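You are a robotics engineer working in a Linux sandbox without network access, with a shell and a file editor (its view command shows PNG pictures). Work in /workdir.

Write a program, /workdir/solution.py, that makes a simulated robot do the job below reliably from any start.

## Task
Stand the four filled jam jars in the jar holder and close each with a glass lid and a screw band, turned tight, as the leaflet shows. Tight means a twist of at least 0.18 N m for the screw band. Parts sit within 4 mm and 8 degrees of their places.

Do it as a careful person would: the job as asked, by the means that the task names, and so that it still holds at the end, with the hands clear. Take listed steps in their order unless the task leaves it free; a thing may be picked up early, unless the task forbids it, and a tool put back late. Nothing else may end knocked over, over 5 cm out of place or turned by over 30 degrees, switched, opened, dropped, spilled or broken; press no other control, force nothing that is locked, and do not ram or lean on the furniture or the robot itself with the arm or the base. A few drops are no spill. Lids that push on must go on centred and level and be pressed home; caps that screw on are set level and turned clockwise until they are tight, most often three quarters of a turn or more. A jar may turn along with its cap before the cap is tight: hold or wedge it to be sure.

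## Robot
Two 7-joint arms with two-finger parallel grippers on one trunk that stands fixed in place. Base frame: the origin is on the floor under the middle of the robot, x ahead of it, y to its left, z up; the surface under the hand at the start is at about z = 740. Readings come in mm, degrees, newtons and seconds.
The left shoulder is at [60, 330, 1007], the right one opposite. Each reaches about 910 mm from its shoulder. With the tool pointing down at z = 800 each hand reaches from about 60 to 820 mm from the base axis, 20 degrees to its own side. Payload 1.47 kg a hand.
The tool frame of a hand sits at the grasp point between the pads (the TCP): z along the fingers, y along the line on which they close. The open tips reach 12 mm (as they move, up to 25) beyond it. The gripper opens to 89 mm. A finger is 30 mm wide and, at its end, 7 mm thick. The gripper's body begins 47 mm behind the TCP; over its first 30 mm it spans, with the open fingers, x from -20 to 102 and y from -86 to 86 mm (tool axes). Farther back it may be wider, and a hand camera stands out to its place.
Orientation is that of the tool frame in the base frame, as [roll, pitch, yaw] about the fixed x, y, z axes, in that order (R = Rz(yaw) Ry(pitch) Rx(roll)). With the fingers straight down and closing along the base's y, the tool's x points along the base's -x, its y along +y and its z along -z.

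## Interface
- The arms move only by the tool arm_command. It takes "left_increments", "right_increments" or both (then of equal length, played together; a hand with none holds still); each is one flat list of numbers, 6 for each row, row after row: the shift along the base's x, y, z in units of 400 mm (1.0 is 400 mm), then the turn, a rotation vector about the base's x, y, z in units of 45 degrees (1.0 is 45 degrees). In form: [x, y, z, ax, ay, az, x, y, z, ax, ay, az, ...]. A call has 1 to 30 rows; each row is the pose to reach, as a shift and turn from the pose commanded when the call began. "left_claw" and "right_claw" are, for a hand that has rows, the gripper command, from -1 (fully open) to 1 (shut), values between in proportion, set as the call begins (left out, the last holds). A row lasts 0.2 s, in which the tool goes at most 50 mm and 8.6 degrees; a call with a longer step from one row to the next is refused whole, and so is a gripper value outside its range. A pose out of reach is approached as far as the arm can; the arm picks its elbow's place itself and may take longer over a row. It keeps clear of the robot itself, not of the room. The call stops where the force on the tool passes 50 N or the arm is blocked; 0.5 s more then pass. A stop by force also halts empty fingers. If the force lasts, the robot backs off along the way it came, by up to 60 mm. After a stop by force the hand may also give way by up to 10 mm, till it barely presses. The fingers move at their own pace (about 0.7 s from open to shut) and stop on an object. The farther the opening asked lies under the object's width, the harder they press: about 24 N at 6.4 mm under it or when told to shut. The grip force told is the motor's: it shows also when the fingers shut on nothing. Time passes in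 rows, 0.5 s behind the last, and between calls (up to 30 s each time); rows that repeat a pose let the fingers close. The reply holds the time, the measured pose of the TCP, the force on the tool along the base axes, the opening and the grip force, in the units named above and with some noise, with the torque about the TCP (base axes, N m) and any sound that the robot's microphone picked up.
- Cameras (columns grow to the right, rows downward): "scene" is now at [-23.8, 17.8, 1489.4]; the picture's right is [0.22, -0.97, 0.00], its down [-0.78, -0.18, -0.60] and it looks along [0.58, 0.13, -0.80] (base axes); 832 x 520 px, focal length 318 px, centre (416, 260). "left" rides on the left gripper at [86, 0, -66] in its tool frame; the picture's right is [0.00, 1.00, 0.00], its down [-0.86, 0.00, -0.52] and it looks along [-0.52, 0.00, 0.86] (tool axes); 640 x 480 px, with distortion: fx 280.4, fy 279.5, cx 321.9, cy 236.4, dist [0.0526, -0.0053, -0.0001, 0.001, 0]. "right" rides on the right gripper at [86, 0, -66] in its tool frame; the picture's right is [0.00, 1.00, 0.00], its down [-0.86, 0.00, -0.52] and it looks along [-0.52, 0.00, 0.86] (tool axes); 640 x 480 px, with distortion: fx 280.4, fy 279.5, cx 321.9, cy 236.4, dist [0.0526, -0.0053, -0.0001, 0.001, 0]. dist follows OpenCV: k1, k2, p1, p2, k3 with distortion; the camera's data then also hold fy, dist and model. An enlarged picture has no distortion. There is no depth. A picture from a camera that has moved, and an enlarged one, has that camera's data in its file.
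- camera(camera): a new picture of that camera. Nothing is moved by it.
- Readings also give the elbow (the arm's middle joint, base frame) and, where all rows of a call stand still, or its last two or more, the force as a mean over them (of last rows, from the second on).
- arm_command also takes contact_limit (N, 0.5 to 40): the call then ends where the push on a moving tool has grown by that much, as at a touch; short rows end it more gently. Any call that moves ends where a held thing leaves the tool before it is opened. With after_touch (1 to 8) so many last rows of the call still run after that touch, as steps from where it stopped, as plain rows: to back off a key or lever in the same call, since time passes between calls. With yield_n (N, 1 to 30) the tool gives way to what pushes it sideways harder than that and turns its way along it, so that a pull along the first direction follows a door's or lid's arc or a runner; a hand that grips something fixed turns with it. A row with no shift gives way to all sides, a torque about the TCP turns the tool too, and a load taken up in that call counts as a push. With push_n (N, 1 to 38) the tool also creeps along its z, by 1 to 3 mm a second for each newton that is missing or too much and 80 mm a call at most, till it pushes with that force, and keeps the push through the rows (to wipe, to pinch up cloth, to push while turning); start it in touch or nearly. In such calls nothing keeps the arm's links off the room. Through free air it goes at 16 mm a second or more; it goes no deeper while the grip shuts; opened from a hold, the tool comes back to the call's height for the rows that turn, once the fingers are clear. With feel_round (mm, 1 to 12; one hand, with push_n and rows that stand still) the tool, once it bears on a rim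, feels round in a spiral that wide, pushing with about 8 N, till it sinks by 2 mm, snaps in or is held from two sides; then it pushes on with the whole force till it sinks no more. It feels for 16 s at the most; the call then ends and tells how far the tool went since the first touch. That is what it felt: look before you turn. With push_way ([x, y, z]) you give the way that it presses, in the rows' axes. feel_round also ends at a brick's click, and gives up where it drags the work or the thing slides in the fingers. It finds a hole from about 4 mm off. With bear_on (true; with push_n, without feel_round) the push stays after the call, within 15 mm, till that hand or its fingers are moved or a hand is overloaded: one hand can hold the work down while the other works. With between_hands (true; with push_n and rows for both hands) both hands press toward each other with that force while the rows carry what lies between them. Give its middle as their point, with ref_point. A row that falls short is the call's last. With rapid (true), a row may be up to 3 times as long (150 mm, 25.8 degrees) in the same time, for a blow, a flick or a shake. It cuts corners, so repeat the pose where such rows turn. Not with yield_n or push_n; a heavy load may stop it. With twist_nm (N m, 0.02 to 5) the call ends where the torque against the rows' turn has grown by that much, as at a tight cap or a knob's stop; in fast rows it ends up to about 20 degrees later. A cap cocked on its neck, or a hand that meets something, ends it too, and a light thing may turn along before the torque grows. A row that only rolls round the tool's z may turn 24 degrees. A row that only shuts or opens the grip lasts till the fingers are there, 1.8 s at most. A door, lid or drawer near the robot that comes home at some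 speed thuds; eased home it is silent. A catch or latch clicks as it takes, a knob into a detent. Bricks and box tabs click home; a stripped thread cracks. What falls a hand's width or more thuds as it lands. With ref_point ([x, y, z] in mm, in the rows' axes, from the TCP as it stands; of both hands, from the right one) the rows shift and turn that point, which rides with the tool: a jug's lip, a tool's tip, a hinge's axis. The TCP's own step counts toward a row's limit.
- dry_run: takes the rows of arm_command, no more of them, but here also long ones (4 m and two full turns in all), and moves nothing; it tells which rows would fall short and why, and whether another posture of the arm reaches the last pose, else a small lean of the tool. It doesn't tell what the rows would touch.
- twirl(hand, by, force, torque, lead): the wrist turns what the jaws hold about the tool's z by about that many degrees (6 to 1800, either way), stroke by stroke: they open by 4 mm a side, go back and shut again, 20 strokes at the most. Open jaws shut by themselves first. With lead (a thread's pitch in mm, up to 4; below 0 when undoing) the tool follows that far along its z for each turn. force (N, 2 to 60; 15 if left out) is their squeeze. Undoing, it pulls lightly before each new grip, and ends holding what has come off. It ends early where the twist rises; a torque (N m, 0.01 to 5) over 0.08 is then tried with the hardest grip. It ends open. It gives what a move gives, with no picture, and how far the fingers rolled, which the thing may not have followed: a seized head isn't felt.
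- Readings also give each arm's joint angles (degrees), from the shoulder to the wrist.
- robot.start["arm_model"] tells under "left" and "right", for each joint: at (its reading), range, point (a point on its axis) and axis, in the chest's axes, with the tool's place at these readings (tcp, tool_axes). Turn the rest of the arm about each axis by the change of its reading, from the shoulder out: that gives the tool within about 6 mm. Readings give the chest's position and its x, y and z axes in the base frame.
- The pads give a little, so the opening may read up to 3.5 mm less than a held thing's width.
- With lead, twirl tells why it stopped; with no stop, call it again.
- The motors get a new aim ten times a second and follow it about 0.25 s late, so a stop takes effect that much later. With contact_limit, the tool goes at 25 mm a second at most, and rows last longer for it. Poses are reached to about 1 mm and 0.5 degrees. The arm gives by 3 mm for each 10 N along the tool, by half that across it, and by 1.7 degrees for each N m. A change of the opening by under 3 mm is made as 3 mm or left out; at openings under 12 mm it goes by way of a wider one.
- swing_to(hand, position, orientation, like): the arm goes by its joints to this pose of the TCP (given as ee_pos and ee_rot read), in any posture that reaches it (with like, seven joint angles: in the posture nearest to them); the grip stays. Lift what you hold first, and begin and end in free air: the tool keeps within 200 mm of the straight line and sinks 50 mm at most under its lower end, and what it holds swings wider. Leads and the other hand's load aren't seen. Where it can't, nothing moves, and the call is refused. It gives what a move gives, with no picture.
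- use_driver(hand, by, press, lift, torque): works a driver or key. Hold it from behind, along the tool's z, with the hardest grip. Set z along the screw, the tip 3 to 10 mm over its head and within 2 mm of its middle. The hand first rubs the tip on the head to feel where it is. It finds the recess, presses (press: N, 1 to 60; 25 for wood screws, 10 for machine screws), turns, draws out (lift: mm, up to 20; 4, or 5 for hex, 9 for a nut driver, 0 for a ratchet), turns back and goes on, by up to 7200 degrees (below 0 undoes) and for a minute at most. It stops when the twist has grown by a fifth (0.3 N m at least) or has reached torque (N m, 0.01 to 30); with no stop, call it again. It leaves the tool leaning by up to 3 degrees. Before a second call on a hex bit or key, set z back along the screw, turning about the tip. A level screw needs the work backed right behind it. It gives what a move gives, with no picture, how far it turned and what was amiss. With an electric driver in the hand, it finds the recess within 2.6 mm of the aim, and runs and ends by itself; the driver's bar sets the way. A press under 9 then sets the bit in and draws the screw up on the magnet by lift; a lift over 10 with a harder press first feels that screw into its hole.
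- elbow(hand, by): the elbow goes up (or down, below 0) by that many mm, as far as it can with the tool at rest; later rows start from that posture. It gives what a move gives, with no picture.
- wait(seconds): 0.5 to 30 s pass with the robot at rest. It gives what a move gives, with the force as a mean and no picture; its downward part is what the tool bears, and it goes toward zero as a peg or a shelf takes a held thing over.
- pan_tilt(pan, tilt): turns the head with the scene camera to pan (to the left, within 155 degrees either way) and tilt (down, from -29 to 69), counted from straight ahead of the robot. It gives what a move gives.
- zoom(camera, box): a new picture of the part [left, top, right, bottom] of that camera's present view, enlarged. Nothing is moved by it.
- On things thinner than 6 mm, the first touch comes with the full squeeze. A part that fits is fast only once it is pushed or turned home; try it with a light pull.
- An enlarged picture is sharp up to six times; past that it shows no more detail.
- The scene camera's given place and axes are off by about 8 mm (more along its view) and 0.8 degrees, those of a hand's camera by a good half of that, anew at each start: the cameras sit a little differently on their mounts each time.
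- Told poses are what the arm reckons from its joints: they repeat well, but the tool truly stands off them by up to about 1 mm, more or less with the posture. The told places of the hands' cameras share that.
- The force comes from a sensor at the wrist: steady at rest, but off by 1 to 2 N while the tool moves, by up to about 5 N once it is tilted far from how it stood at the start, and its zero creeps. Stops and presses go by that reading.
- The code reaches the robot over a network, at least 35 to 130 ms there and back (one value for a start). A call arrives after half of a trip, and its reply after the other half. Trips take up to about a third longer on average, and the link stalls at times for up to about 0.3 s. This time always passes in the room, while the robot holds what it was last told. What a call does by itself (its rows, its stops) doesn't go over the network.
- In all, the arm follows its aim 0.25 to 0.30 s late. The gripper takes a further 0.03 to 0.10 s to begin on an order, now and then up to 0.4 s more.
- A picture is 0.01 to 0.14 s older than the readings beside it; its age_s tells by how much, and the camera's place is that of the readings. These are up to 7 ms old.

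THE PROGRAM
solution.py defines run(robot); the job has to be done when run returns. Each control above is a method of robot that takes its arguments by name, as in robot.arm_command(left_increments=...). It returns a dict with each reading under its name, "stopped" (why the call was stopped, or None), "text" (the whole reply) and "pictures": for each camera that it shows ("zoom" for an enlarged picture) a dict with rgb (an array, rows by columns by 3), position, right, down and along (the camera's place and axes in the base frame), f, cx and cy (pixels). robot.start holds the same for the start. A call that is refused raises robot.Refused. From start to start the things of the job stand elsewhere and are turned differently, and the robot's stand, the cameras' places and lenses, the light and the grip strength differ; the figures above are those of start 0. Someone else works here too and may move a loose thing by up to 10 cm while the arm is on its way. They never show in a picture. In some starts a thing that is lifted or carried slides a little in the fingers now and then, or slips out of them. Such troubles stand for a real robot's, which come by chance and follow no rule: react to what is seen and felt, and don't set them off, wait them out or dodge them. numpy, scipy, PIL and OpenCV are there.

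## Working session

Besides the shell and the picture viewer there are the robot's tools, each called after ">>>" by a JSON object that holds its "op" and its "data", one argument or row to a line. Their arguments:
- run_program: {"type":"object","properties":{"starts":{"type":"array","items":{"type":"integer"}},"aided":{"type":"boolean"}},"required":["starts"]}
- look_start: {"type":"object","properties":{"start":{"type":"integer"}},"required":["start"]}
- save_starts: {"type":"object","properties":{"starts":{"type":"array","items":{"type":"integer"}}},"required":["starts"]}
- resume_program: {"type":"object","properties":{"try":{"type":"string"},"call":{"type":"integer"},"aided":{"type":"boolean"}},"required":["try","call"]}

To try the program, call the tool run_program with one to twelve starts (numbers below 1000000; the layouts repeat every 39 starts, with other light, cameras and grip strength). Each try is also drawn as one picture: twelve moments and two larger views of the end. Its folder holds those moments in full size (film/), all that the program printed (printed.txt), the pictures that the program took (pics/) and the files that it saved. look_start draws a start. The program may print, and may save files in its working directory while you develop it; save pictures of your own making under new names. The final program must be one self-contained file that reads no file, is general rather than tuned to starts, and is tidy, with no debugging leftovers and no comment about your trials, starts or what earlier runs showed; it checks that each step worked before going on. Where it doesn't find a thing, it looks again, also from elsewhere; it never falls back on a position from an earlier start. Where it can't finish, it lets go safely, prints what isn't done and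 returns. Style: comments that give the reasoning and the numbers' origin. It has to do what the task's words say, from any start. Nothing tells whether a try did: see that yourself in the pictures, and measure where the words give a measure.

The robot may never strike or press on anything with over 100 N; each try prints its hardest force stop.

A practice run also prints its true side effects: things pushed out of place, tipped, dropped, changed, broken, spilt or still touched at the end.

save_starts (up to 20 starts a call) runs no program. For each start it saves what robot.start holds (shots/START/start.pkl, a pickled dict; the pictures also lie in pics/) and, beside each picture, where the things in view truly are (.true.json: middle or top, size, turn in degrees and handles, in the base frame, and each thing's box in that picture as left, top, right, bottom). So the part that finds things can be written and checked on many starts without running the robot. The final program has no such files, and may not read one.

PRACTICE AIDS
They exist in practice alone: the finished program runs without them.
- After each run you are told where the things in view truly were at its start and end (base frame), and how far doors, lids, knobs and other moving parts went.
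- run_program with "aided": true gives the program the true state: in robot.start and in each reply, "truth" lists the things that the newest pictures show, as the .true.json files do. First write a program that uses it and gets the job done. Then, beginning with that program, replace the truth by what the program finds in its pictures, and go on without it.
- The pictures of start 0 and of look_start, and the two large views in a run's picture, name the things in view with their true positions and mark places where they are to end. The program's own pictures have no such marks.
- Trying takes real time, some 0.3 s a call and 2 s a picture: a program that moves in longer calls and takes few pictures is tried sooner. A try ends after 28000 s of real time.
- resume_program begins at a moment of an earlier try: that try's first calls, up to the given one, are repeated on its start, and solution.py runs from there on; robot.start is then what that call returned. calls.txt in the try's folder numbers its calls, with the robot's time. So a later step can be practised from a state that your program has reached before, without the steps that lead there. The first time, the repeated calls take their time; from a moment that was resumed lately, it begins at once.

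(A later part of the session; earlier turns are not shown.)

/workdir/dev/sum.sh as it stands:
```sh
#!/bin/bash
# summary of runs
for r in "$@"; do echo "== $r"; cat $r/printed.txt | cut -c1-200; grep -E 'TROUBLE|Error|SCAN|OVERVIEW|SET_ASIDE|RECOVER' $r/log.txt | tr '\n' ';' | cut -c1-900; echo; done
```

>>> {"op": "run_program", "data": {
  "starts": [8,6,10,12,13,14,16,17,19,48],
  "aided": true
}}

```text
start 8: the program ran to its end; ended at 577 s after 379 calls; force stops 0; side effects: none; picture: runs/019_start8/film.png
truly, at the start (base frame, mm): filled jam jar middle [616.0, 230.0, 777.0], turned -78.0 degrees; glass jar lid middle [912.0, -244.0, 748.0], turned -115.0 degrees; filled jam jar middle [457.0, 141.0, 777.0], turned -81.0 degrees; glass jar lid middle [608.0, -197.0, 748.0], turned -147.0 degrees; filled jam jar middle [708.0, 176.0, 777.0], turned -98.0 degrees; glass jar lid middle [473.0, -124.0, 748.0], turned -13.0 degrees; filled jam jar middle [749.0, 333.0, 777.0], turned 22.0 degrees; glass jar lid middle [785.0, 5.0, 748.0], turned 151.0 degrees; screw band middle [436.0, -39.0, 750.0], turned -133.0 degrees; screw band middle [598.0, -278.0, 750.0], turned 62.0 degrees; screw band middle [487.0, -290.0, 750.0], turned 108.0 degrees; screw band middle [769.0, -176.0, 750.0], turned -70.0 degrees; sound rhubarb stick middle [587.0, -392.0, 757.0], turned 3.0 degrees; blemished rhubarb stick middle [587.0, -446.0, 757.0], turned -2.0 degrees; sound rhubarb stick middle [587.0, -500.0, 757.0], turned 4.0 degrees; sound rhubarb stick middle [713.0, -392.0, 757.0], turned 0.0 degrees
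truly, at the end (base frame, mm): filled jam jar middle [666.0, 31.0, 791.0], turned -151.0 degrees; glass jar lid middle [574.0, -61.0, 830.0], turned -95.0 degrees; filled jam jar middle [667.0, -61.0, 791.0], turned -31.0 degrees; glass jar lid middle [666.0, 30.0, 830.0], turned -130.0 degrees; filled jam jar middle [574.0, -61.0, 791.0], turned 148.0 degrees; glass jar lid middle [666.0, -60.0, 830.0], turned -45.0 degrees; filled jam jar middle [573.0, 32.0, 791.0], turned 31.0 degrees; glass jar lid middle [573.0, 32.0, 830.0], turned 161.0 degrees; screw band middle [666.0, 31.0, 827.0], turned -142.0 degrees; screw band middle [667.0, -61.0, 827.0], turned -21.0 degrees; screw band middle [573.0, 32.0, 827.0], turned 36.0 degrees; screw band middle [574.0, -61.0, 827.0], turned -139.0 degrees; sound rhubarb stick middle [587.0, -392.0, 757.0], turned 3.0 degrees; blemished rhubarb stick middle [587.0, -446.0, 757.0], turned -2.0 degrees; sound rhubarb stick middle [587.0, -500.0, 757.0], turned 4.0 degrees; sound rhubarb stick middle [587.0, -554.0, 757.0], turned -3.0 degrees
4 of 4 jars are closed tight.

start 6: the program crashed; ended at 359 s after 304 calls; force stops 0; side effects: jj band is still touched; picture: runs/019_start6/film.png
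truly, at the start (base frame, mm): filled jam jar middle [725.0, 110.0, 777.0], turned -133.0 degrees; glass jar lid middle [415.0, 16.0, 748.0], turned 23.0 degrees; filled jam jar middle [479.0, 243.0, 777.0], turned -89.0 degrees; glass jar lid middle [596.0, -134.0, 748.0], turned -173.0 degrees; filled jam jar middle [590.0, 228.0, 777.0], turned 178.0 degrees; glass jar lid middle [354.0, -77.0, 748.0], turned -167.0 degrees; filled jam jar middle [288.0, 255.0, 777.0], turned -22.0 degrees; glass jar lid middle [730.0, -51.0, 748.0], turned 169.0 degrees; screw band middle [436.0, -114.0, 750.0], turned -15.0 degrees; screw band middle [777.0, -314.0, 750.0], turned 151.0 degrees; screw band middle [505.0, -229.0, 750.0], turned -89.0 degrees; screw band middle [618.0, -244.0, 750.0], turned -86.0 degrees; sound rhubarb stick middle [537.0, -342.0, 757.0], turned 3.0 degrees; blemished rhubarb stick middle [537.0, -396.0, 757.0], turned -2.0 degrees; sound rhubarb stick middle [537.0, -450.0, 757.0], turned 4.0 degrees; sound rhubarb stick middle [663.0, -342.0, 757.0], turned 0.0 degrees
truly, at the end (base frame, mm): filled jam jar middle [524.0, 82.0, 791.0], turned -150.0 degrees; glass jar lid middle [616.0, -13.0, 830.0], turned 63.0 degrees; filled jam jar middle [616.0, 81.0, 791.0], turned -90.0 degrees; glass jar lid middle [524.0, 82.0, 830.0], turned -137.0 degrees; filled jam jar middle [616.0, -12.0, 791.0], turned 150.0 degrees; glass jar lid middle [615.0, 81.0, 830.0], turned -132.0 degrees; filled jam jar middle [525.0, -10.0, 791.0], turned -90.0 degrees; glass jar lid middle [525.0, -10.0, 830.0], turned -179.0 degrees; screw band middle [616.0, -12.0, 832.0], turned -31.0 degrees; screw band middle [777.0, -314.0, 750.0], turned 151.0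 degrees; screw band middle [616.0, 81.0, 832.0], turned -65.0 degrees; screw band middle [524.0, 84.0, 862.0], turned -67.0 degrees; jar closing leaflet middle [883.0, 51.0, 873.0], turned -90.0 degrees; sound rhubarb stick middle [537.0, -342.0, 757.0], turned 3.0 degrees
    res = _minimize_lbfgsb(fun, x0, args, jac, bounds,
                           callback=callback, **options)
    f, g = func_and_grad(x)
           ~~~~~~~~~~~~~^^^
    self._update_fun()
    ~~~~~~~~~~~~~~~~^^
    fx = self._wrapped_fun(self.x)
    fx = self.f(np.copy(x), *self.args)
    self._compute_if_needed(x, *args)
    ~~~~~~~~~~~~~~~~~~~~~~~^^^^^^^^^^
    fg = self.fun(x, *args)
  File "solution.py", line 303, in loss
    values = 0.005 * ((shifts[:, free] / spread[free]) ** 2).sum(1) - score(start + shifts)
                                                                      ~~~~~^^^^^^^^^^^^^^^^
  File "solution.py", line 333, in <lambda>
    numbers = climb(lambda stack: contrast(*poses(stack)), numbers, np.array(spread), contrast.blur * lever)
                                  ~~~~~~~~^^^^^^^^^^^^^^^
  File "solution.py", line 286, in __call__
    right, down = (cv2.remap(slope, pixels.astype(np.float32), None, cv2.INTER_LINEAR) for slope in self.slopes)
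    ^^^^^^^^^^^
  File "solution.py", line 286, in <genexpr>
    right, down = (cv2.remap(slope, pixels.astype(np.float32), None, cv2.INTER_LINEAR) for slope in self.slopes)
                   ~~~~~~~~~^^^^^^^^^^^^^^^^^^^^^^^^^^^^^^^^^^^^^^^^^^^^^^^^^^^^^^^^^^
cv2.error: OpenCV(4.12.0) /io/opencv/modules/imgproc/src/imgwarp.cpp:1703: error: (-215:Assertion failed) !_map1.empty() in function 'remap'

start 10: the program ran to its end; ended at 600 s after 408 calls; force stops 0; side effects: none; picture: runs/019_start10/film.png
truly, at the start (base frame, mm): filled jam jar middle [526.0, 345.0, 777.0], turned 117.0 degrees; glass jar lid middle [387.0, 84.0, 748.0], turned -112.0 degrees; filled jam jar middle [743.0, 448.0, 777.0], turned 167.0 degrees; glass jar lid middle [723.0, 17.0, 748.0], turned -159.0 degrees; filled jam jar middle [713.0, 179.0, 777.0], turned 109.0 degrees; glass jar lid middle [590.0, -84.0, 748.0], turned 0.0 degrees; filled jam jar middle [649.0, 295.0, 777.0], turned -106.0 degrees; glass jar lid middle [502.0, 247.0, 748.0], turned -20.0 degrees; screw band middle [513.0, -77.0, 750.0], turned -69.0 degrees; screw band middle [407.0, -129.0, 750.0], turned 89.0 degrees; screw band middle [543.0, -203.0, 750.0], turned -114.0 degrees; screw band middle [725.0, -186.0, 750.0], turned 85.0 degrees; sound rhubarb stick middle [537.0, -292.0, 757.0], turned 3.0 degrees; blemished rhubarb stick middle [537.0, -346.0, 757.0], turned -2.0 degrees; sound rhubarb stick middle [663.0, -292.0, 757.0], turned 0.0 degrees; sound rhubarb stick middle [537.0, -400.0, 757.0], turned 4.0 degrees
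truly, at the end (base frame, mm): filled jam jar middle [616.0, 131.0, 791.0], turned 89.0 degrees; glass jar lid middle [616.0, 131.0, 830.0], turned -113.0 degrees; filled jam jar middle [616.0, 39.0, 791.0], turned 150.0 degrees; glass jar lid middle [524.0, 131.0, 830.0], turned 172.0 degrees; filled jam jar middle [524.0, 131.0, 791.0], turned 89.0 degrees; glass jar lid middle [616.0, 39.0, 830.0], turned -2.0 degrees; filled jam jar middle [524.0, 39.0, 791.0], turned 91.0 degrees; glass jar lid middle [524.0, 40.0, 830.0], turned -25.0 degrees; screw band middle [616.0, 131.0, 827.0], turned -167.0 degrees; screw band middle [616.0, 39.0, 827.0], turned 25.0 degrees; screw band middle [524.0, 131.0, 827.0], turned -171.0 degrees; screw band middle [524.0, 39.0, 827.0], turned 39.0 degrees; blemished rhubarb stick middle [537.0, -346.0, 757.0], turned -2.0 degrees; sound rhubarb stick middle [537.0, -400.0, 757.0], turned 4.0 degrees; sound rhubarb stick middle [537.0, -292.0, 757.0], turned 3.0 degrees; sound rhubarb stick middle [537.0, -454.0, 757.0], turned -3.0 degrees
Trying again: the left arm was stopped in row 5 (left hand): the held thing left the tool; the commanded pose is now the measured one.
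Trying again: a band did not turn down tight.
4 of 4 jars are closed tight.

start 12: the program ran to its end; ended at 573 s after 378 calls; force stops 0; side effects: none; picture: runs/019_start12/film.png
truly, at the start (base frame, mm): filled jam jar middle [717.0, 338.0, 777.0], turned 78.0 degrees; glass jar lid middle [573.0, -57.0, 748.0], turned -73.0 degrees; filled jam jar middle [512.0, 493.0, 777.0], turned -70.0 degrees; glass jar lid middle [404.0, -70.0, 748.0], turned 144.0 degrees; filled jam jar middle [725.0, 117.0, 777.0], turned 105.0 degrees; glass jar lid middle [422.0, 232.0, 748.0], turned -64.0 degrees; filled jam jar middle [569.0, 311.0, 777.0], turned -111.0 degrees; glass jar lid middle [665.0, -10.0, 748.0], turned -19.0 degrees; screw band middle [488.0, -142.0, 750.0], turned 57.0 degrees; screw band middle [800.0, -216.0, 750.0], turned 115.0 degrees; screw band middle [738.0, -28.0, 750.0], turned -178.0 degrees; screw band middle [658.0, -137.0, 750.0], turned -78.0 degrees; sound rhubarb stick middle [537.0, -242.0, 757.0], turned 3.0 degrees; blemished rhubarb stick middle [537.0, -296.0, 757.0], turned -2.0 degrees; sound rhubarb stick middle [537.0, -350.0, 757.0], turned 3.0 degrees; sound rhubarb stick middle [663.0, -242.0, 757.0], turned 0.0 degrees
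truly, at the end (base frame, mm): filled jam jar middle [524.0, 181.0, 791.0], turned 31.0 degrees; glass jar lid middle [615.0, 90.0, 830.0], turned -48.0 degrees; filled jam jar middle [616.0, 181.0, 791.0], turned -90.0 degrees; glass jar lid middle [616.0, 182.0, 830.0], turned 179.0 degrees; filled jam jar middle [524.0, 88.0, 791.0], turned 90.0 degrees; glass jar lid middle [525.0, 181.0, 830.0], turned -38.0 degrees; filled jam jar middle [615.0, 89.0, 791.0], turned 150.0 degrees; glass jar lid middle [525.0, 88.0, 830.0], turned -16.0 degrees; screw band middle [616.0, 181.0, 827.0], turned -29.0 degrees; screw band middle [524.0, 181.0, 827.0], turned 23.0 degrees; screw band middle [524.0, 88.0, 827.0], turned 82.0 degrees; screw band middle [615.0, 89.0, 827.0], turned 169.0 degrees; sound rhubarb stick middle [537.0, -350.0, 757.0], turned 3.0 degrees; blemished rhubarb stick middle [537.0, -296.0, 757.0], turned -2.0 degrees; sound rhubarb stick middle [537.0, -404.0, 757.0], turned -3.0 degrees; sound rhubarb stick middle [537.0, -242.0, 757.0], turned 3.0 degrees
4 of 4 jars are closed tight.

start 13: the program ran to its end; ended at 560 s after 378 calls; force stops 0; side effects: none; picture: runs/019_start13/film.png
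truly, at the start (base frame, mm): filled jam jar middle [461.0, 214.0, 777.0], turned -24.0 degrees; glass jar lid middle [510.0, -150.0, 748.0], turned -141.0 degrees; filled jam jar middle [585.0, 190.0, 777.0], turned -28.0 degrees; glass jar lid middle [723.0, 2.0, 748.0], turned 178.0 degrees; filled jam jar middle [779.0, 199.0, 777.0], turned -67.0 degrees; glass jar lid middle [650.0, -206.0, 748.0], turned -86.0 degrees; filled jam jar middle [588.0, 286.0, 777.0], turned 37.0 degrees; glass jar lid middle [338.0, -86.0, 748.0], turned 53.0 degrees; screw band middle [385.0, -171.0, 750.0], turned 1.0 degrees; screw band middle [398.0, 7.0, 750.0], turned -158.0 degrees; screw band middle [722.0, -89.0, 750.0], turned 52.0 degrees; screw band middle [568.0, -279.0, 750.0], turned 91.0 degrees; sound rhubarb stick middle [537.0, -392.0, 757.0], turned 3.0 degrees; blemished rhubarb stick middle [537.0, -446.0, 757.0], turned -2.0 degrees; sound rhubarb stick middle [663.0, -392.0, 757.0], turned 0.0 degrees
truly, at the end (base frame, mm): filled jam jar middle [617.0, -61.0, 791.0], turned -91.0 degrees; glass jar lid middle [617.0, -62.0, 830.0], turned -96.0 degrees; filled jam jar middle [525.0, 31.0, 791.0], turned -30.0 degrees; glass jar lid middle [525.0, 30.0, 830.0], turned -169.0 degrees; filled jam jar middle [524.0, -61.0, 791.0], turned -30.0 degrees; glass jar lid middle [524.0, -61.0, 830.0], turned -54.0 degrees; filled jam jar middle [616.0, 31.0, 791.0], turned 29.0 degrees; glass jar lid middle [616.0, 31.0, 830.0], turned 80.0 degrees; screw band middle [617.0, -61.0, 827.0], turned -102.0 degrees; screw band middle [524.0, -61.0, 827.0], turned 86.0 degrees; screw band middle [525.0, 31.0, 827.0], turned -60.0 degrees; screw band middle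 [616.0, 30.0, 827.0], turned 11.0 degrees; sound rhubarb stick middle [537.0, -392.0, 757.0], turned 3.0 degrees; blemished rhubarb stick middle [537.0, -446.0, 757.0], turned -2.0 degrees; sound rhubarb stick middle [537.0, -500.0, 757.0], turned 3.0 degrees; sound rhubarb stick middle [663.0, -392.0, 757.0], turned 0.0 degrees
4 of 4 jars are closed tight.

start 14: the program ran to its end; ended at 553 s after 376 calls; force stops 0; side effects: none; picture: runs/019_start14/film.png
truly, at the start (base frame, mm): filled jam jar middle [479.0, 291.0, 777.0], turned 6.0 degrees; glass jar lid middle [401.0, -120.0, 748.0], turned -155.0 degrees; filled jam jar middle [728.0, 392.0, 777.0], turned -73.0 degrees; glass jar lid middle [593.0, -131.0, 748.0], turned -101.0 degrees; filled jam jar middle [709.0, -52.0, 777.0], turned -44.0 degrees; glass jar lid middle [680.0, 206.0, 748.0], turned 175.0 degrees; filled jam jar middle [590.0, 272.0, 777.0], turned 78.0 degrees; glass jar lid middle [756.0, -222.0, 748.0], turned 177.0 degrees; screw band middle [395.0, 55.0, 750.0], turned 110.0 degrees; screw band middle [678.0, -137.0, 750.0], turned 1.0 degrees; screw band middle [516.0, -194.0, 750.0], turned 82.0 degrees; screw band middle [677.0, -237.0, 750.0], turned -60.0 degrees; sound rhubarb stick middle [537.0, -342.0, 757.0], turned 3.0 degrees; sound rhubarb stick middle [663.0, -342.0, 757.0], turned 0.0 degrees; blemished rhubarb stick middle [537.0, -396.0, 757.0], turned -2.0 degrees; sound rhubarb stick middle [663.0, -396.0, 757.0], turned 3.0 degrees
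truly, at the end (base frame, mm): filled jam jar middle [617.0, -11.0, 791.0], turned -30.0 degrees; glass jar lid middle [616.0, 81.0, 830.0], turned -128.0 degrees; filled jam jar middle [616.0, 81.0, 791.0], turned -90.0 degrees; glass jar lid middle [524.0, -10.0, 830.0], turned -66.0 degrees; filled jam jar middle [524.0, -11.0, 791.0], turned 32.0 degrees; glass jar lid middle [617.0, -11.0, 830.0], turned 167.0 degrees; filled jam jar middle [524.0, 81.0, 791.0], turned -30.0 degrees; glass jar lid middle [524.0, 80.0, 830.0], turned -132.0 degrees; screw band middle [617.0, -11.0, 827.0], turned -6.0 degrees; screw band middle [524.0, -11.0, 827.0], turned -77.0 degrees; screw band middle [616.0, 81.0, 827.0], turned 1.0 degrees; screw band middle [524.0, 81.0, 827.0], turned -84.0 degrees; sound rhubarb stick middle [537.0, -342.0, 757.0], turned 3.0 degrees; blemished rhubarb stick middle [537.0, -396.0, 757.0], turned -2.0 degrees; sound rhubarb stick middle [537.0, -450.0, 757.0], turned 4.0 degrees; sound rhubarb stick middle [537.0, -504.0, 757.0], turned -3.0 degrees
4 of 4 jars are closed tight.

start 16: the program ran to its end; ended at 846 s after 732 calls; force stops 0; side effects: none; picture: runs/019_start16/film.png
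truly, at the start (base frame, mm): filled jam jar middle [402.0, 250.0, 777.0], turned 128.0 degrees; glass jar lid middle [550.0, 148.0, 748.0], turned 157.0 degrees; filled jam jar middle [649.0, 292.0, 777.0], turned 5.0 degrees; glass jar lid middle [469.0, -173.0, 748.0], turned 89.0 degrees; filled jam jar middle [358.0, -7.0, 777.0], turned -34.0 degrees; glass jar lid middle [679.0, -142.0, 748.0], turned 53.0 degrees; filled jam jar middle [343.0, 108.0, 777.0], turned 162.0 degrees; glass jar lid middle [785.0, -218.0, 748.0], turned -9.0 degrees; screw band middle [695.0, -57.0, 750.0], turned -49.0 degrees; screw band middle [529.0, -293.0, 750.0], turned -156.0 degrees; screw band middle [689.0, -240.0, 750.0], turned -116.0 degrees; screw band middle [807.0, -348.0, 750.0], turned 93.0 degrees; sound rhubarb stick middle [537.0, -392.0, 757.0], turned 3.0 degrees
truly, at the end (base frame, mm): filled jam jar middle [616.0, -60.0, 791.0], turned 89.0 degrees; glass jar lid middle [615.0, 32.0, 830.0], turned 161.0 degrees; filled jam jar middle [616.0, 32.0, 791.0], turned 30.0 degrees; glass jar lid middle [615.0, -60.0, 830.0], turned 121.0 degrees; filled jam jar middle [524.0, -60.0, 791.0], turned -90.0 degrees; glass jar lid middle [524.0, 31.0, 830.0], turned 58.0 degrees; filled jam jar middle [524.0, 31.0, 791.0], turned 149.0 degrees; glass jar lid middle [525.0, -58.0, 833.0], turned -2.0 degrees; screw band middle [695.0, -57.0, 750.0], turned -49.0 degrees; screw band middle [616.0, -60.0, 827.0], turned 170.0 degrees; screw band middle [616.0, 32.0, 827.0], turned -177.0 degrees; screw band middle [524.0, 31.0, 827.0], turned 13.0 degrees; sound rhubarb stick middle [537.0, -392.0, 757.0], turned 3.0 degrees; blemished rhubarb stick middle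 [537.0, -446.0, 757.0], turned -2.0 degrees; sound rhubarb stick middle [537.0, -500.0, 757.0], turned 4.0 degrees; sound rhubarb stick middle [663.0, -392.0, 757.0], turned 0.0 degrees
Trying again: the lid does not go home.
Trying again: the lid does not sit on its jar.
3 of 4 jars are closed tight.

start 17: the program ran to its end; ended at 579 s after 391 calls; force stops 0; side effects: none; picture: runs/019_start17/film.png
truly, at the start (base frame, mm): filled jam jar middle [410.0, 31.0, 777.0], turned -33.0 degrees; glass jar lid middle [388.0, -100.0, 748.0], turned -47.0 degrees; filled jam jar middle [500.0, 169.0, 777.0], turned 24.0 degrees; glass jar lid middle [673.0, -211.0, 748.0], turned -26.0 degrees; filled jam jar middle [694.0, 118.0, 777.0], turned -112.0 degrees; glass jar lid middle [555.0, 85.0, 748.0], turned -156.0 degrees; filled jam jar middle [710.0, 252.0, 777.0], turned 2.0 degrees; glass jar lid middle [563.0, -256.0, 748.0], turned 177.0 degrees; screw band middle [272.0, -222.0, 750.0], turned 110.0 degrees; screw band middle [477.0, -230.0, 750.0], turned 96.0 degrees; screw band middle [412.0, -335.0, 750.0], turned 42.0 degrees; screw band middle [715.0, -343.0, 750.0], turned 14.0 degrees; sound rhubarb stick middle [537.0, -442.0, 757.0], turned 3.0 degrees; blemished rhubarb stick middle [537.0, -496.0, 757.0], turned -2.0 degrees
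truly, at the end (base frame, mm): filled jam jar middle [617.0, -111.0, 791.0], turned -150.0 degrees; glass jar lid middle [616.0, -18.0, 830.0], turned -71.0 degrees; filled jam jar middle [616.0, -19.0, 791.0], turned -33.0 degrees; glass jar lid middle [525.0, -19.0, 830.0], turned -4.0 degrees; filled jam jar middle [524.0, -20.0, 791.0], turned -90.0 degrees; glass jar lid middle [524.0, -110.0, 830.0], turned -172.0 degrees; filled jam jar middle [524.0, -111.0, 791.0], turned -30.0 degrees; glass jar lid middle [617.0, -111.0, 830.0], turned -139.0 degrees; screw band middle [524.0, -20.0, 827.0], turned 38.0 degrees; screw band middle [616.0, -19.0, 827.0], turned -6.0 degrees; screw band middle [617.0, -111.0, 827.0], turned 22.0 degrees; screw band middle [524.0, -111.0, 827.0], turned -63.0 degrees; sound rhubarb stick middle [537.0, -442.0, 757.0], turned 3.0 degrees; blemished rhubarb stick middle [537.0, -496.0, 757.0], turned -2.0 degrees; sound rhubarb stick middle [663.0, -442.0, 757.0], turned 0.0 degrees; sound rhubarb stick middle [537.0, -550.0, 757.0], turned 4.0 degrees
4 of 4 jars are closed tight.

start 19: the program ran to its end; ended at 561 s after 380 calls; force stops 0; side effects: none; picture: runs/019_start19/film.png
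truly, at the start (base frame, mm): filled jam jar middle [357.0, 334.0, 777.0], turned 25.0 degrees; glass jar lid middle [476.0, 240.0, 748.0], turned -164.0 degrees; filled jam jar middle [592.0, 320.0, 777.0], turned -156.0 degrees; glass jar lid middle [395.0, 105.0, 748.0], turned -144.0 degrees; filled jam jar middle [593.0, 230.0, 777.0], turned -7.0 degrees; glass jar lid middle [727.0, 161.0, 748.0], turned 85.0 degrees; filled jam jar middle [777.0, 423.0, 777.0], turned -46.0 degrees; glass jar lid middle [730.0, 46.0, 748.0], turned -134.0 degrees; screw band middle [718.0, -79.0, 750.0], turned -26.0 degrees; screw band middle [597.0, -164.0, 750.0], turned 71.0 degrees; screw band middle [493.0, -87.0, 750.0], turned -85.0 degrees; screw band middle [739.0, -182.0, 750.0], turned 10.0 degrees; sound rhubarb stick middle [537.0, -292.0, 757.0], turned 3.0 degrees; blemished rhubarb stick middle [537.0, -346.0, 757.0], turned -2.0 degrees; sound rhubarb stick middle [663.0, -292.0, 757.0], turned 0.0 degrees; sound rhubarb stick middle [537.0, -400.0, 757.0], turned 3.0 degrees
truly, at the end (base frame, mm): filled jam jar middle [616.0, 39.0, 791.0], turned 29.0 degrees; glass jar lid middle [616.0, 130.0, 830.0], turned 175.0 degrees; filled jam jar middle [616.0, 130.0, 791.0], turned -151.0 degrees; glass jar lid middle [525.0, 39.0, 830.0], turned -171.0 degrees; filled jam jar middle [525.0, 39.0, 791.0], turned -90.0 degrees; glass jar lid middle [617.0, 39.0, 830.0], turned 71.0 degrees; filled jam jar middle [524.0, 131.0, 791.0], turned -88.0 degrees; glass jar lid middle [525.0, 131.0, 830.0], turned -132.0 degrees; screw band middle [524.0, 131.0, 827.0], turned -82.0 degrees; screw band middle [616.0, 39.0, 827.0], turned -1.0 degrees; screw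 band middle [616.0, 130.0, 827.0], turned -163.0 degrees; screw band middle [525.0, 39.0, 827.0], turned -38.0 degrees; blemished rhubarb stick middle [537.0, -346.0, 757.0], turned -2.0 degrees; sound rhubarb stick middle [537.0, -400.0, 757.0], turned 3.0 degrees; sound rhubarb stick middle [537.0, -292.0, 757.0], turned 3.0 degrees; sound rhubarb stick middle [537.0, -454.0, 757.0], turned -3.0 degrees
4 of 4 jars are closed tight.

start 48: the program ran to its end; ended at 594 s after 388 calls; force stops 0; side effects: none; picture: runs/019_start48/film.png
truly, at the start (base frame, mm): filled jam jar middle [654.0, 246.0, 777.0], turned 104.0 degrees; glass jar lid middle [724.0, 8.0, 748.0], turned -66.0 degrees; filled jam jar middle [347.0, 331.0, 777.0], turned 72.0 degrees; glass jar lid middle [413.0, -231.0, 748.0], turned -114.0 degrees; filled jam jar middle [578.0, 374.0, 777.0], turned 47.0 degrees; glass jar lid middle [686.0, -112.0, 748.0], turned 39.0 degrees; filled jam jar middle [414.0, 28.0, 777.0], turned -124.0 degrees; glass jar lid middle [718.0, 136.0, 748.0], turned 38.0 degrees; screw band middle [545.0, -220.0, 750.0], turned 42.0 degrees; screw band middle [322.0, 25.0, 750.0], turned -10.0 degrees; screw band middle [698.0, -245.0, 750.0], turned -16.0 degrees; screw band middle [789.0, -228.0, 750.0], turned 142.0 degrees; sound rhubarb stick middle [537.0, -342.0, 757.0], turned 3.0 degrees; blemished rhubarb stick middle [537.0, -396.0, 757.0], turned -2.0 degrees; sound rhubarb stick middle [663.0, -342.0, 757.0], turned 0.0 degrees; sound rhubarb stick middle [537.0, -450.0, 757.0], turned 4.0 degrees
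truly, at the end (base frame, mm): filled jam jar middle [616.0, 82.0, 791.0], turned 89.0 degrees; glass jar lid middle [524.0, 80.0, 830.0], turned -71.0 degrees; filled jam jar middle [524.0, 81.0, 791.0], turned 28.0 degrees; glass jar lid middle [616.0, 81.0, 830.0], turned -83.0 degrees; filled jam jar middle [616.0, -11.0, 791.0], turned 28.0 degrees; glass jar lid middle [617.0, -11.0, 830.0], turned 17.0 degrees; filled jam jar middle [524.0, -10.0, 791.0], turned -89.0 degrees; glass jar lid middle [525.0, -10.0, 830.0], turned 33.0 degrees; screw band middle [616.0, -11.0, 827.0], turned -31.0 degrees; screw band middle [616.0, 82.0, 827.0], turned -82.0 degrees; screw band middle [524.0, -10.0, 827.0], turned -135.0 degrees; screw band middle [524.0, 81.0, 827.0], turned 70.0 degrees; sound rhubarb stick middle [537.0, -342.0, 757.0], turned 3.0 degrees; blemished rhubarb stick middle [537.0, -396.0, 757.0], turned -2.0 degrees; sound rhubarb stick middle [537.0, -450.0, 757.0], turned 4.0 degrees; sound rhubarb stick middle [537.0, -504.0, 757.0], turned -3.0 degrees
4 of 4 jars are closed tight.
```

```bash
cd /workdir && dev/sum.sh runs/019_start6 runs/019_start10 runs/019_start16 | cut -c1-1200; tail -60 runs/019_start6/log.txt | cut -c1-230 | head -30
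```

```text
== runs/019_start6
Traceback (most recent call last):
  File "solution.py", line 1100, in run
    try: _run(_Robot(robot))
         ~~~~^^^^^^^^^^^^^^^
  File "solution.py", line 1042, in run
    job.work()
    ~~~~~~~~^^
  File "solution.py", line 1031, in work
    self.repeat(lambda: self.advance(kind), lambda: self.table.waiting_for(kind) and self.find(kind))
    ~~~~~~~~~~~^^^^^^^^^^^^^^^^^^^^^^^^^^^^^^^^^^^^^^^^^^^^^^^^^^^^^^^^^^^^^^^^^^^^^^^^^^^^^^^^^^^^^^
  File "solution.py", line 1022, in repeat
    step()
    ~~~~^^
  File "solution.py", line 1031, in <lambda>
    self.repeat(lambda: self.advance(kind), lambda: self.table.waiting_for(kind) and self.find(kind))
                        ~~~~~~~~~~~~^^^^^^
  File "solution.py", line 1002, in advance
    self.put_on(arm, stack, pose)
    ~~~~~~~~~~~^^^^^^^^^^^^^^^^^^
  File "solution.py", line 1094, in g
    try: return f(self, *a, **k)
                ~^^^^^^^^^^^^^^^
  File "solution.py", line 952, in put_on
    self.set_down(arm, goal.place, yaw, under.kind.height - kind.seat)
    ~~~~~~~~~~~~~^^^^^^^^^^^^^^^^^^^^^^^^^^^^^^^^^^^^^^^^^^^^^^^^^^^^^
  File "solution.py", line 1094, in g
    try: return f(self, *a, **k)
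                ~^^^^^^^^^^^^^^^
  File "solution.py", line 905, in set_down
    self.measure_load(arm)
    ~~~~~~~~~~~~~~~~~^^^^^
  File "solution.py", line 850, in measure_load
    seen_at, seen_axes, share = locate(view, kind, place, axes, search, (4, 1, 4, 0, swivel, 0))
                                ~~~~~~^^^^^^^^^^^^^^^^^^^^^^^^^^^^^^^^^^^^^^^^^^^^^^^^^^^^^^^^^^
  File "solution.py", line 1074, in locate
    p, A, sh = _locate(view, K, origin, axes, search, spread)
               ~~~~~~~^^^^^^^^^^^^^^^^^^^^^^^^^^^^^^^^^^^^^^^
  File "solution.py", line 333, in locate
    numbers = climb(lambda stack: contrast(*poses(stack)), numbers, np.array(spread), contrast.blur * lever)
  File "solution.py", line 306, in climb
    return start + minimize(loss, np.zeros(len(free)), jac=True, method='L-BFGS-B',
                   ~~~~~~~~^^^^^^^^^^^^^^^^^^^^^^^^^^^^^^^^^^^^^^^^^^^^^^^^^^^^^^^^
  File "solution.py", line 303, in loss
    values = 0.005 * ((shifts[:, free] / spread[free]) ** 2).sum(1) - score(start + shifts)
                                                                      ~~~~~^^^^^^^^^^^^^^^^
  File "solution.py", line 333, in <lambda>
    numbers = climb(lambda stack: contrast(*poses(stack)), numbers, np.array(spread), contrast.blur * lever)
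                                  ~~~~~~~~^^^^^^^^^^^^^^^
  File "solution.py", line 286, in __call__
    right, down = (cv2.remap(slope, pixels.astype(np.float32), None, cv2.INTER_LINEAR) for slope in self.slopes)
    ^^^^^^^^^^^
  File "solution.py", line 286, in <genexpr>
    right, down = (cv2.remap(slope, pixels.astype(np.float32), None, cv2.INTER_LINEAR) for slope in self.slopes)
                   ~~~~~~~~~^^^^^^^^^^^^^^^^^^^^^^^^^^^^^^^^^^^^^^^^^^^^^^^^^^^^^^^^^^
cv2.error: OpenCV(4.12.0) /io/opencv/modules/imgproc/src/imgwarp.cpp:1703: error: (-215:Assertion failed) !_map1.empty() in function 'remap'

[0] OVERVIEW ;

== runs/019_start10
Trying again: the left arm was stopped in row 5 (left hand): the held thing left the tool; the commanded pose is now the measured one.
Trying again: a band did not turn down tight.
4 of 4 jars are closed tight.
[0] OVERVIEW ;[62] TROUBLE in pick the left arm was stopped in row 5 (left hand): the held thing left the tool; the commanded pose is now the measured one;[62] RECOVER;[111] OVERVIEW;[123] SCAN left jar [644.1, 301.5, 740.0];[383] TROUBLE in tighten a band did not turn down tight;[383] RECOVER;

== runs/019_start16
Trying again: the lid does not go home.
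Trying again: the lid does not sit on its jar.
3 of 4 jars are closed tight.
[0] OVERVIEW ;[235] TROUBLE in set_down the lid does not go home;[235] TROUBLE in put_on the lid does not go home;[235] RECOVER;[235] SET_ASIDE right ;[274] TROUBLE in put_on the lid does not sit on its jar;[274] RECOVER;[275] OVERVIEW;[287] SCAN left lid [692.0, 39.0, 740.0];[290] OVERVIEW;[301] SCAN left lid [692.0, 39.1, 740.0];[304] OVERVIEW;[315] SCAN left lid [691.7, 38.9, 740.0];[318] OVERVIEW;[329] SCAN left lid [692.1, 33.3, 740.0];[332] OVERVIEW;[343] SCAN left lid [690.6, 38.3, 740.0];[346] OVERVIEW;[357] SCAN left lid [692.0, 39.1, 740.0];[360] OVERVIEW;[371] SCAN left lid [690.7, 38.3, 740.0];[374] OVERVIEW;[385] SCAN left lid [692.1, 33.4, 740.0];[388] OVERVIEW;[399] SCAN left lid [690.7, 38.3, 740.0];[402] OVERVIEW;[413] SCAN left lid [690.7, 38.3, 740.0];[416] OVERVIEW;[427] SCAN left lid [692.1, 33.4, 740.0];[430] OVERVIEW;[441] SCAN left lid [690.7, 38.3, 740.0];[444] O

    self.put_on(arm, stack, pose)
    ~~~~~~~~~~~^^^^^^^^^^^^^^^^^^
  File "solution.py", line 1094, in g
    try: return f(self, *a, **k)
                ~^^^^^^^^^^^^^^^
  File "solution.py", line 952, in put_on
    self.set_down(arm, goal.place, yaw, under.kind.height - kind.seat)
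    ~~~~~~~~~~~~~^^^^^^^^^^^^^^^^^^^^^^^^^^^^^^^^^^^^^^^^^^^^^^^^^^^^^
  File "solution.py", line 1094, in g
    try: return f(self, *a, **k)
                ~^^^^^^^^^^^^^^^
  File "solution.py", line 905, in set_down
    self.measure_load(arm)
    ~~~~~~~~~~~~~~~~~^^^^^
  File "solution.py", line 850, in measure_load
    seen_at, seen_axes, share = locate(view, kind, place, axes, search, (4, 1, 4, 0, swivel, 0))
                                ~~~~~~^^^^^^^^^^^^^^^^^^^^^^^^^^^^^^^^^^^^^^^^^^^^^^^^^^^^^^^^^^
  File "solution.py", line 1074, in locate
    p, A, sh = _locate(view, K, origin, axes, search, spread)
               ~~~~~~~^^^^^^^^^^^^^^^^^^^^^^^^^^^^^^^^^^^^^^^
  File "solution.py", line 333, in locate
    numbers = climb(lambda stack: contrast(*poses(stack)), numbers, np.array(spread), contrast.blur * lever)
  File "solution.py", line 306, in climb
    return start + minimize(loss, np.zeros(len(free)), jac=True, method='L-BFGS-B',
                   ~~~~~~~~^^^^^^^^^^^^^^^^^^^^^^^^^^^^^^^^^^^^^^^^^^^^^^^^^^^^^^^^
                            options={'maxfun': 30, 'ftol': 1e-5}).x @ strides
                            ^^^^^^^^^^^^^^^^^^^^^^^^^^^^^^^^^^^^^
    res = _minimize_lbfgsb(fun, x0, args, jac, bounds,
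                           callback=callback, **options)
```

```bash
cd /workdir && grep -n TROUBLE runs/019_start10/log.txt runs/019_start16/log.txt | cut -c1-200; cat dev/lg.sh
```

```text
runs/019_start10/log.txt:64:[62] TROUBLE in pick the left arm was stopped in row 5 (left hand): the held thing left the tool; the commanded pose is now the measured one
runs/019_start10/log.txt:359:[383] TROUBLE in tighten a band did not turn down tight
runs/019_start16/log.txt:222:[235] TROUBLE in set_down the lid does not go home
runs/019_start16/log.txt:223:[235] TROUBLE in put_on the lid does not go home
runs/019_start16/log.txt:262:[274] TROUBLE in put_on the lid does not sit on its jar
#!/bin/bash
# lg.sh run from to
awk -v a=$2 -v b=$3 '{n=substr($1,2)+0; if ($1 ~ /^\[/ && n>=a && n<=b || $1 !~ /^\[/) print}' $1/log.txt | sed -e 's/ el \[[^]]*\]//' -e 's/ q \[[^]]*\]//' -e 's/  */ /g' -e 's/measure_load/mload/' | cut -c1-230
```

```bash
cd /workdir && grep -E '^\[' runs/019_start6/log.txt > /tmp/l6 && tail -22 /tmp/l6 | sed -e 's/ el \[[^]]*\]//' -e 's/ q \[[^]]*\]//' -e 's/  */ /g' | cut -c1-230; echo; dev/lg.sh runs/019_start10 368 408
```

```text
[281] arm_c r [617.1 -11.6 870.1] [-179.8 0.2 -0.2] F [0.3, -0.4, 0.0] gap 51.9 t 335.5 
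[282] arm_c r [616.9 -11.4 848. ] [179.9 0.2 -0.2] F [-0.2, -0.7, 0.6] gap 51.9 t 338.6 lim 5 stopped in row 12 (right hand): the force on the tool changed by as much as was asked; the commanded pose now 
[283] arm_c r [617. -11.4 848. ] [179.9 0.2 -0.2] F [0.2, -0.4, 0.2] gap 63.2 t 339.8 
[284] arm_c r [616.8 -12. 879.6] [179.9 0.2 -0.2] F [-0.2, -0.2, 0.0] gap 63.2 t 341.1 
[286] FIT#69 measure<put_on band share 0.79 at [616.4 -11.4 822.6] moved [ 1. -0.6 1.6] [ 0.3 0.3 -0. ] 0.2s ('err', [0.4, 0.6, 0.9], 'tilt', 0)
[286] PICK right ('band', [620.0, -246.0, 740.0], 0) ('pose', -66, 0)
[287] arm_c r [616.7 -11.8 900.4] [-180. 0.2 -0.2] F [0.2, -0.3, 0.1] gap 63.2 t 342.9 
[288] arm_c r [ 619. -245.5 898.4] [179.9 -0.2 -66.5] F [0.2, -0.2, 0.3] gap 63.2 t 345.4 
[289] arm_c r [ 620.8 -245.4 794.1] [180. -0.2 -66.4] F [0.3, 0.1, 0.2] gap 63.2 t 346.8 
[291] FIT#70 measure<reach_round band share 0.85 at [ 616.9 -244.6 740.7] moved [-2.9 1. 0.7] [-1. 0.5 0. ] 0.2s ('err', [-1.0, -0.4, 1.0], 'tilt', 0)
[292] arm_c r [ 616.6 -245.1 788.4] [-179.8 0.2 -66.4] F [0.1, -0.4, 0.1] gap 63.2 t 348.0 
[293] arm_c r [ 616.9 -244.3 766.2] [180. -0.1 -66.4] F [0.5, -0.8, 0.4] gap 63.2 t 349.9 lim 4 
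[294] arm_c r [ 617. -244.6 766. ] [179.9 -0.2 -66.5] F [0.1, -0.3, 0.2] gap 51.9 t 351.6 
[295] arm_c r [ 617. -244.2 899.9] [179.8 -0.2 -66.4] F [0.3, 0.0, 0.0] gap 51.9 t 353.5 
[297] FIT#71 measure_load<pick band share 0.86 at [ 616. -244.4 874.6] moved [-0.2 -0.9 0.7] [0. 0. 0.] 0.1s ('err', [-0.9, -0.4, -0.2], 'tilt', 0)
[297] PUT_ON right [525.0, 81.0, 754.0] ('pose', -48, -0.0)
[298] arm_c r [489.4 124. 899.8] [180. 0.1 -48.4] F [0.7, -0.8, 0.2] gap 51.9 t 356.9 
[300] FIT#72 measure<put_on lid share 0.77 at [523.2 82.9 824. ] moved [-1.2 -0.4 2. ] [-1.2 -0.5 -0. ] 0.2s ('err', [-1.0, 1.0, 1.7], 'tilt', 0)
[300] SET_DOWN right [523.2, 82.9, 821.0] 
[301] arm_c r [522.9 84.1 900.6] [180. 0.2 -48.3] F [0.2, -0.3, 0.1] gap 51.9 t 358.3 
[302] arm_c r [523.9 83.9 877.3] [-179.9 -0.2 -48.3] F [-0.1, 0.0, -0.1] gap 51.9 t 359.2 
[304] Traceback (most recent call last):

[368] arm_c r [524.1 132.2 846.7] [179.8 0.3 45. ] F [-0.3, 0.6, 0.1] gap 64.8 t 441.1 lim 4 
[369] twirl r [523.4 131.2 842.9] [179.8 0.6 -7. ] F [-0.1, 0.6, -0.4] gap 64.3 t 477.7 the twist at the wrist rose to the torque asked for {'fingers rolled': 460.0, 'strokes': 5}
[370] arm_c r [523.2 131.1 874.4] [179.8 0.6 -7. ] F [-0.4, 0.4, -0.1] gap 64.3 t 478.9 
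[372] FIT#86 measure<tighten band share 0.82 at [525.5 131.5 818.3] moved [ 0.1 -1.6 1.8] [0.5 0.4 0. ] 0.2s ('err', [1.6, 0.5, 1.6], 'tilt', 0)
[372] TIGHTEN [616.0, 39.0, 754.0]
[373] arm_c r [523.6 131.1 898.5] [-179.9 0.8 -7. ] F [-0.2, 0.4, -0.7] gap 64.3 t 480.0 
[374] arm_c r [616.4 39.8 901.7] [-180. -0.1 48.5] F [-0.2, 0.7, -0.3] gap 64.8 t 483.0 
[375] arm_c r [616.2 39. 874.6] [-180. -0.1 48.4] F [-0.3, 0.5, -0.4] gap 64.3 t 483.9 
[377] FIT#87 measure<reach_round band share 0.88 at [616.8 40.8 822.1] moved [1. 1.7 1.1] [ 0.5 -0.7 0. ] 0.2s ('err', [0.7, 0.7, 0.4], 'tilt', 0)
[378] arm_c r [617.8 39.7 869.2] [-180. -0.1 48.4] F [-0.3, 0.6, -0.3] gap 64.8 t 485.8 
[379] arm_c r [616.5 41.2 847.7] [-180. -0.1 48.5] F [-0.3, 0.6, 0.0] gap 64.3 t 487.6 lim 4 
[380] twirl r [615.3 39.2 844.1] [-179.8 0.2 -4.4] F [-0.3, 0.5, -0.5] gap 66.0 t 524.8 the twist at the wrist rose to the torque asked for {'fingers rolled': 470.0, 'strokes': 5}
[381] arm_c r [615.6 39.2 875.3] [-179.8 0.2 -4.3] F [-0.5, 0.6, -0.5] gap 66.0 t 526.0 
[383] FIT#88 measure<tighten band share 0.82 at [617.6 39.9 818.7] moved [ 0.3 -1.2 2.2] [ 0.2 0.6 -0. ] 0.2s ('err', [1.7, 0.9, 1.9], 'tilt', 0)
[383] TROUBLE in tighten a band did not turn down tight
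[383] RECOVER
[384] arm_c r [615.6 39.2 900.8] [-179.8 0.1 -4.3] F [-0.7, 0.5, -0.4] gap 66.0 t 527.3 
[384] TIGHTEN [616.0, 39.0, 754.0]
[385] arm_c r [617.4 40. 900.2] [179.5 0.2 48.5] F [-0.6, 0.6, -0.3] gap 66.0 t 529.7 
[386] arm_c r [617. 39.9 871.1] [-179.8 0. 48.4] F [-0.7, 0.6, -0.7] gap 66.0 t 530.6 
[388] FIT#89 measure<reach_round band share 0.88 at [616.9 40.3 817. ] moved [-0.4 0.7 -1.7] [ 0.5 -1.1 0. ] 0.2s ('err', [0.8, 1.2, 0.3], 'tilt', 0)
[389] arm_c r [617.7 40.1 867. ] [-179.8 0. 48.4] F [-0.5, 0.6, -0.4] gap 66.0 t 531.7 
[390] arm_c r [616.5 39.9 845.5] [179.8 -0.3 48.9] F [-0.5, 0.6, -0.1] gap 66.0 t 533.5 lim 4 
[391] twirl r [616.7 39.6 846. ] [-180. -0.4 35.3] F [-0.6, 0.6, -0.3] gap 64.3 t 545.3 the twist at the wrist rose to the torque asked for {'fingers rolled': 10.0, 'strokes': 2}
[392] arm_c r [616.2 40. 877.8] [-180. -0.4 35.4] F [-0.6, 0.7, -0.8] gap 64.3 t 546.6 
[394] FIT#90 measure<tighten band share 0.88 at [617. 39.9 817.7] moved [-0.1 -0.5 1.2] [ 0.1 -1.2 -0. ] 0.2s ('err', [0.9, 0.7, 1.0], 'tilt', 0)
[394] TIGHTEN [615.0, 130.0, 754.0]
[395] arm_c r [616.6 39.9 899.4] [179.9 -0.4 35.3] F [-0.6, 0.6, -0.4] gap 64.3 t 548.5 
[396] swing r [ 480.2 -350.9 1098.9] [-180. 0. 0.] F [-0.4, 0.6, -0.2] gap 64.3 t 550.5 
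[397] arm_c l [616.9 129.9 899.7] [180. 0.3 -49.5] F [-0.3, -0.2, 0.1] gap 63.6 t 553.1 
[398] arm_c l [617. 129.5 875.1] [-180. -0.3 -50. ] F [0.0, -0.2, 0.4] gap 63.6 t 554.7 
[400] FIT#91 measure<reach_round band share 0.85 at [617. 130. 822.5] moved [-0. 0. 1.5] [-1.3 0.1 -0. ] 0.2s ('err', [-0.1, -0.7, 0.8], 'tilt', 0)
[401] arm_c l [617.4 129.8 868.4] [-180. -0.3 -50. ] F [-0.1, -0.1, 0.4] gap 63.6 t 555.8 
[402] arm_c l [616.2 130.7 846.9] [180. 0.2 -49.6] F [-0.1, -0.1, 0.4] gap 63.6 t 558.4 lim 4 
[403] twirl l [616. 132.1 843.6] [ 179.8 0.7 -105.2] F [0.1, -0.2, 0.2] gap 64.3 t 595.5 the twist at the wrist rose to the torque asked for {'fingers rolled': 466.0, 'strokes': 5}
[404] arm_c l [616.4 132.5 875.9] [-179.7 0.8 -105.1] F [0.2, 0.0, 0.3] gap 64.3 t 596.6 
[406] FIT#92 measure<tighten band share 0.88 at [615.1 129.5 817.3] moved [-2. 0.5 0.8] [-1. 0.9 0. ] 0.2s ('err', [-0.9, -1.3, 0.5], 'tilt', 0)
[407] arm_c l [616.6 132. 900.1] [ 179.9 0.7 -105.2] F [0.0, 0.2, 0.3] gap 64.3 t 597.9 
[408] swing l [ 479.3 350.3 1100.6] [179.8 0. 0.2] F [0.1, -0.1, 0.2] gap 64.3 t 600.1 
```

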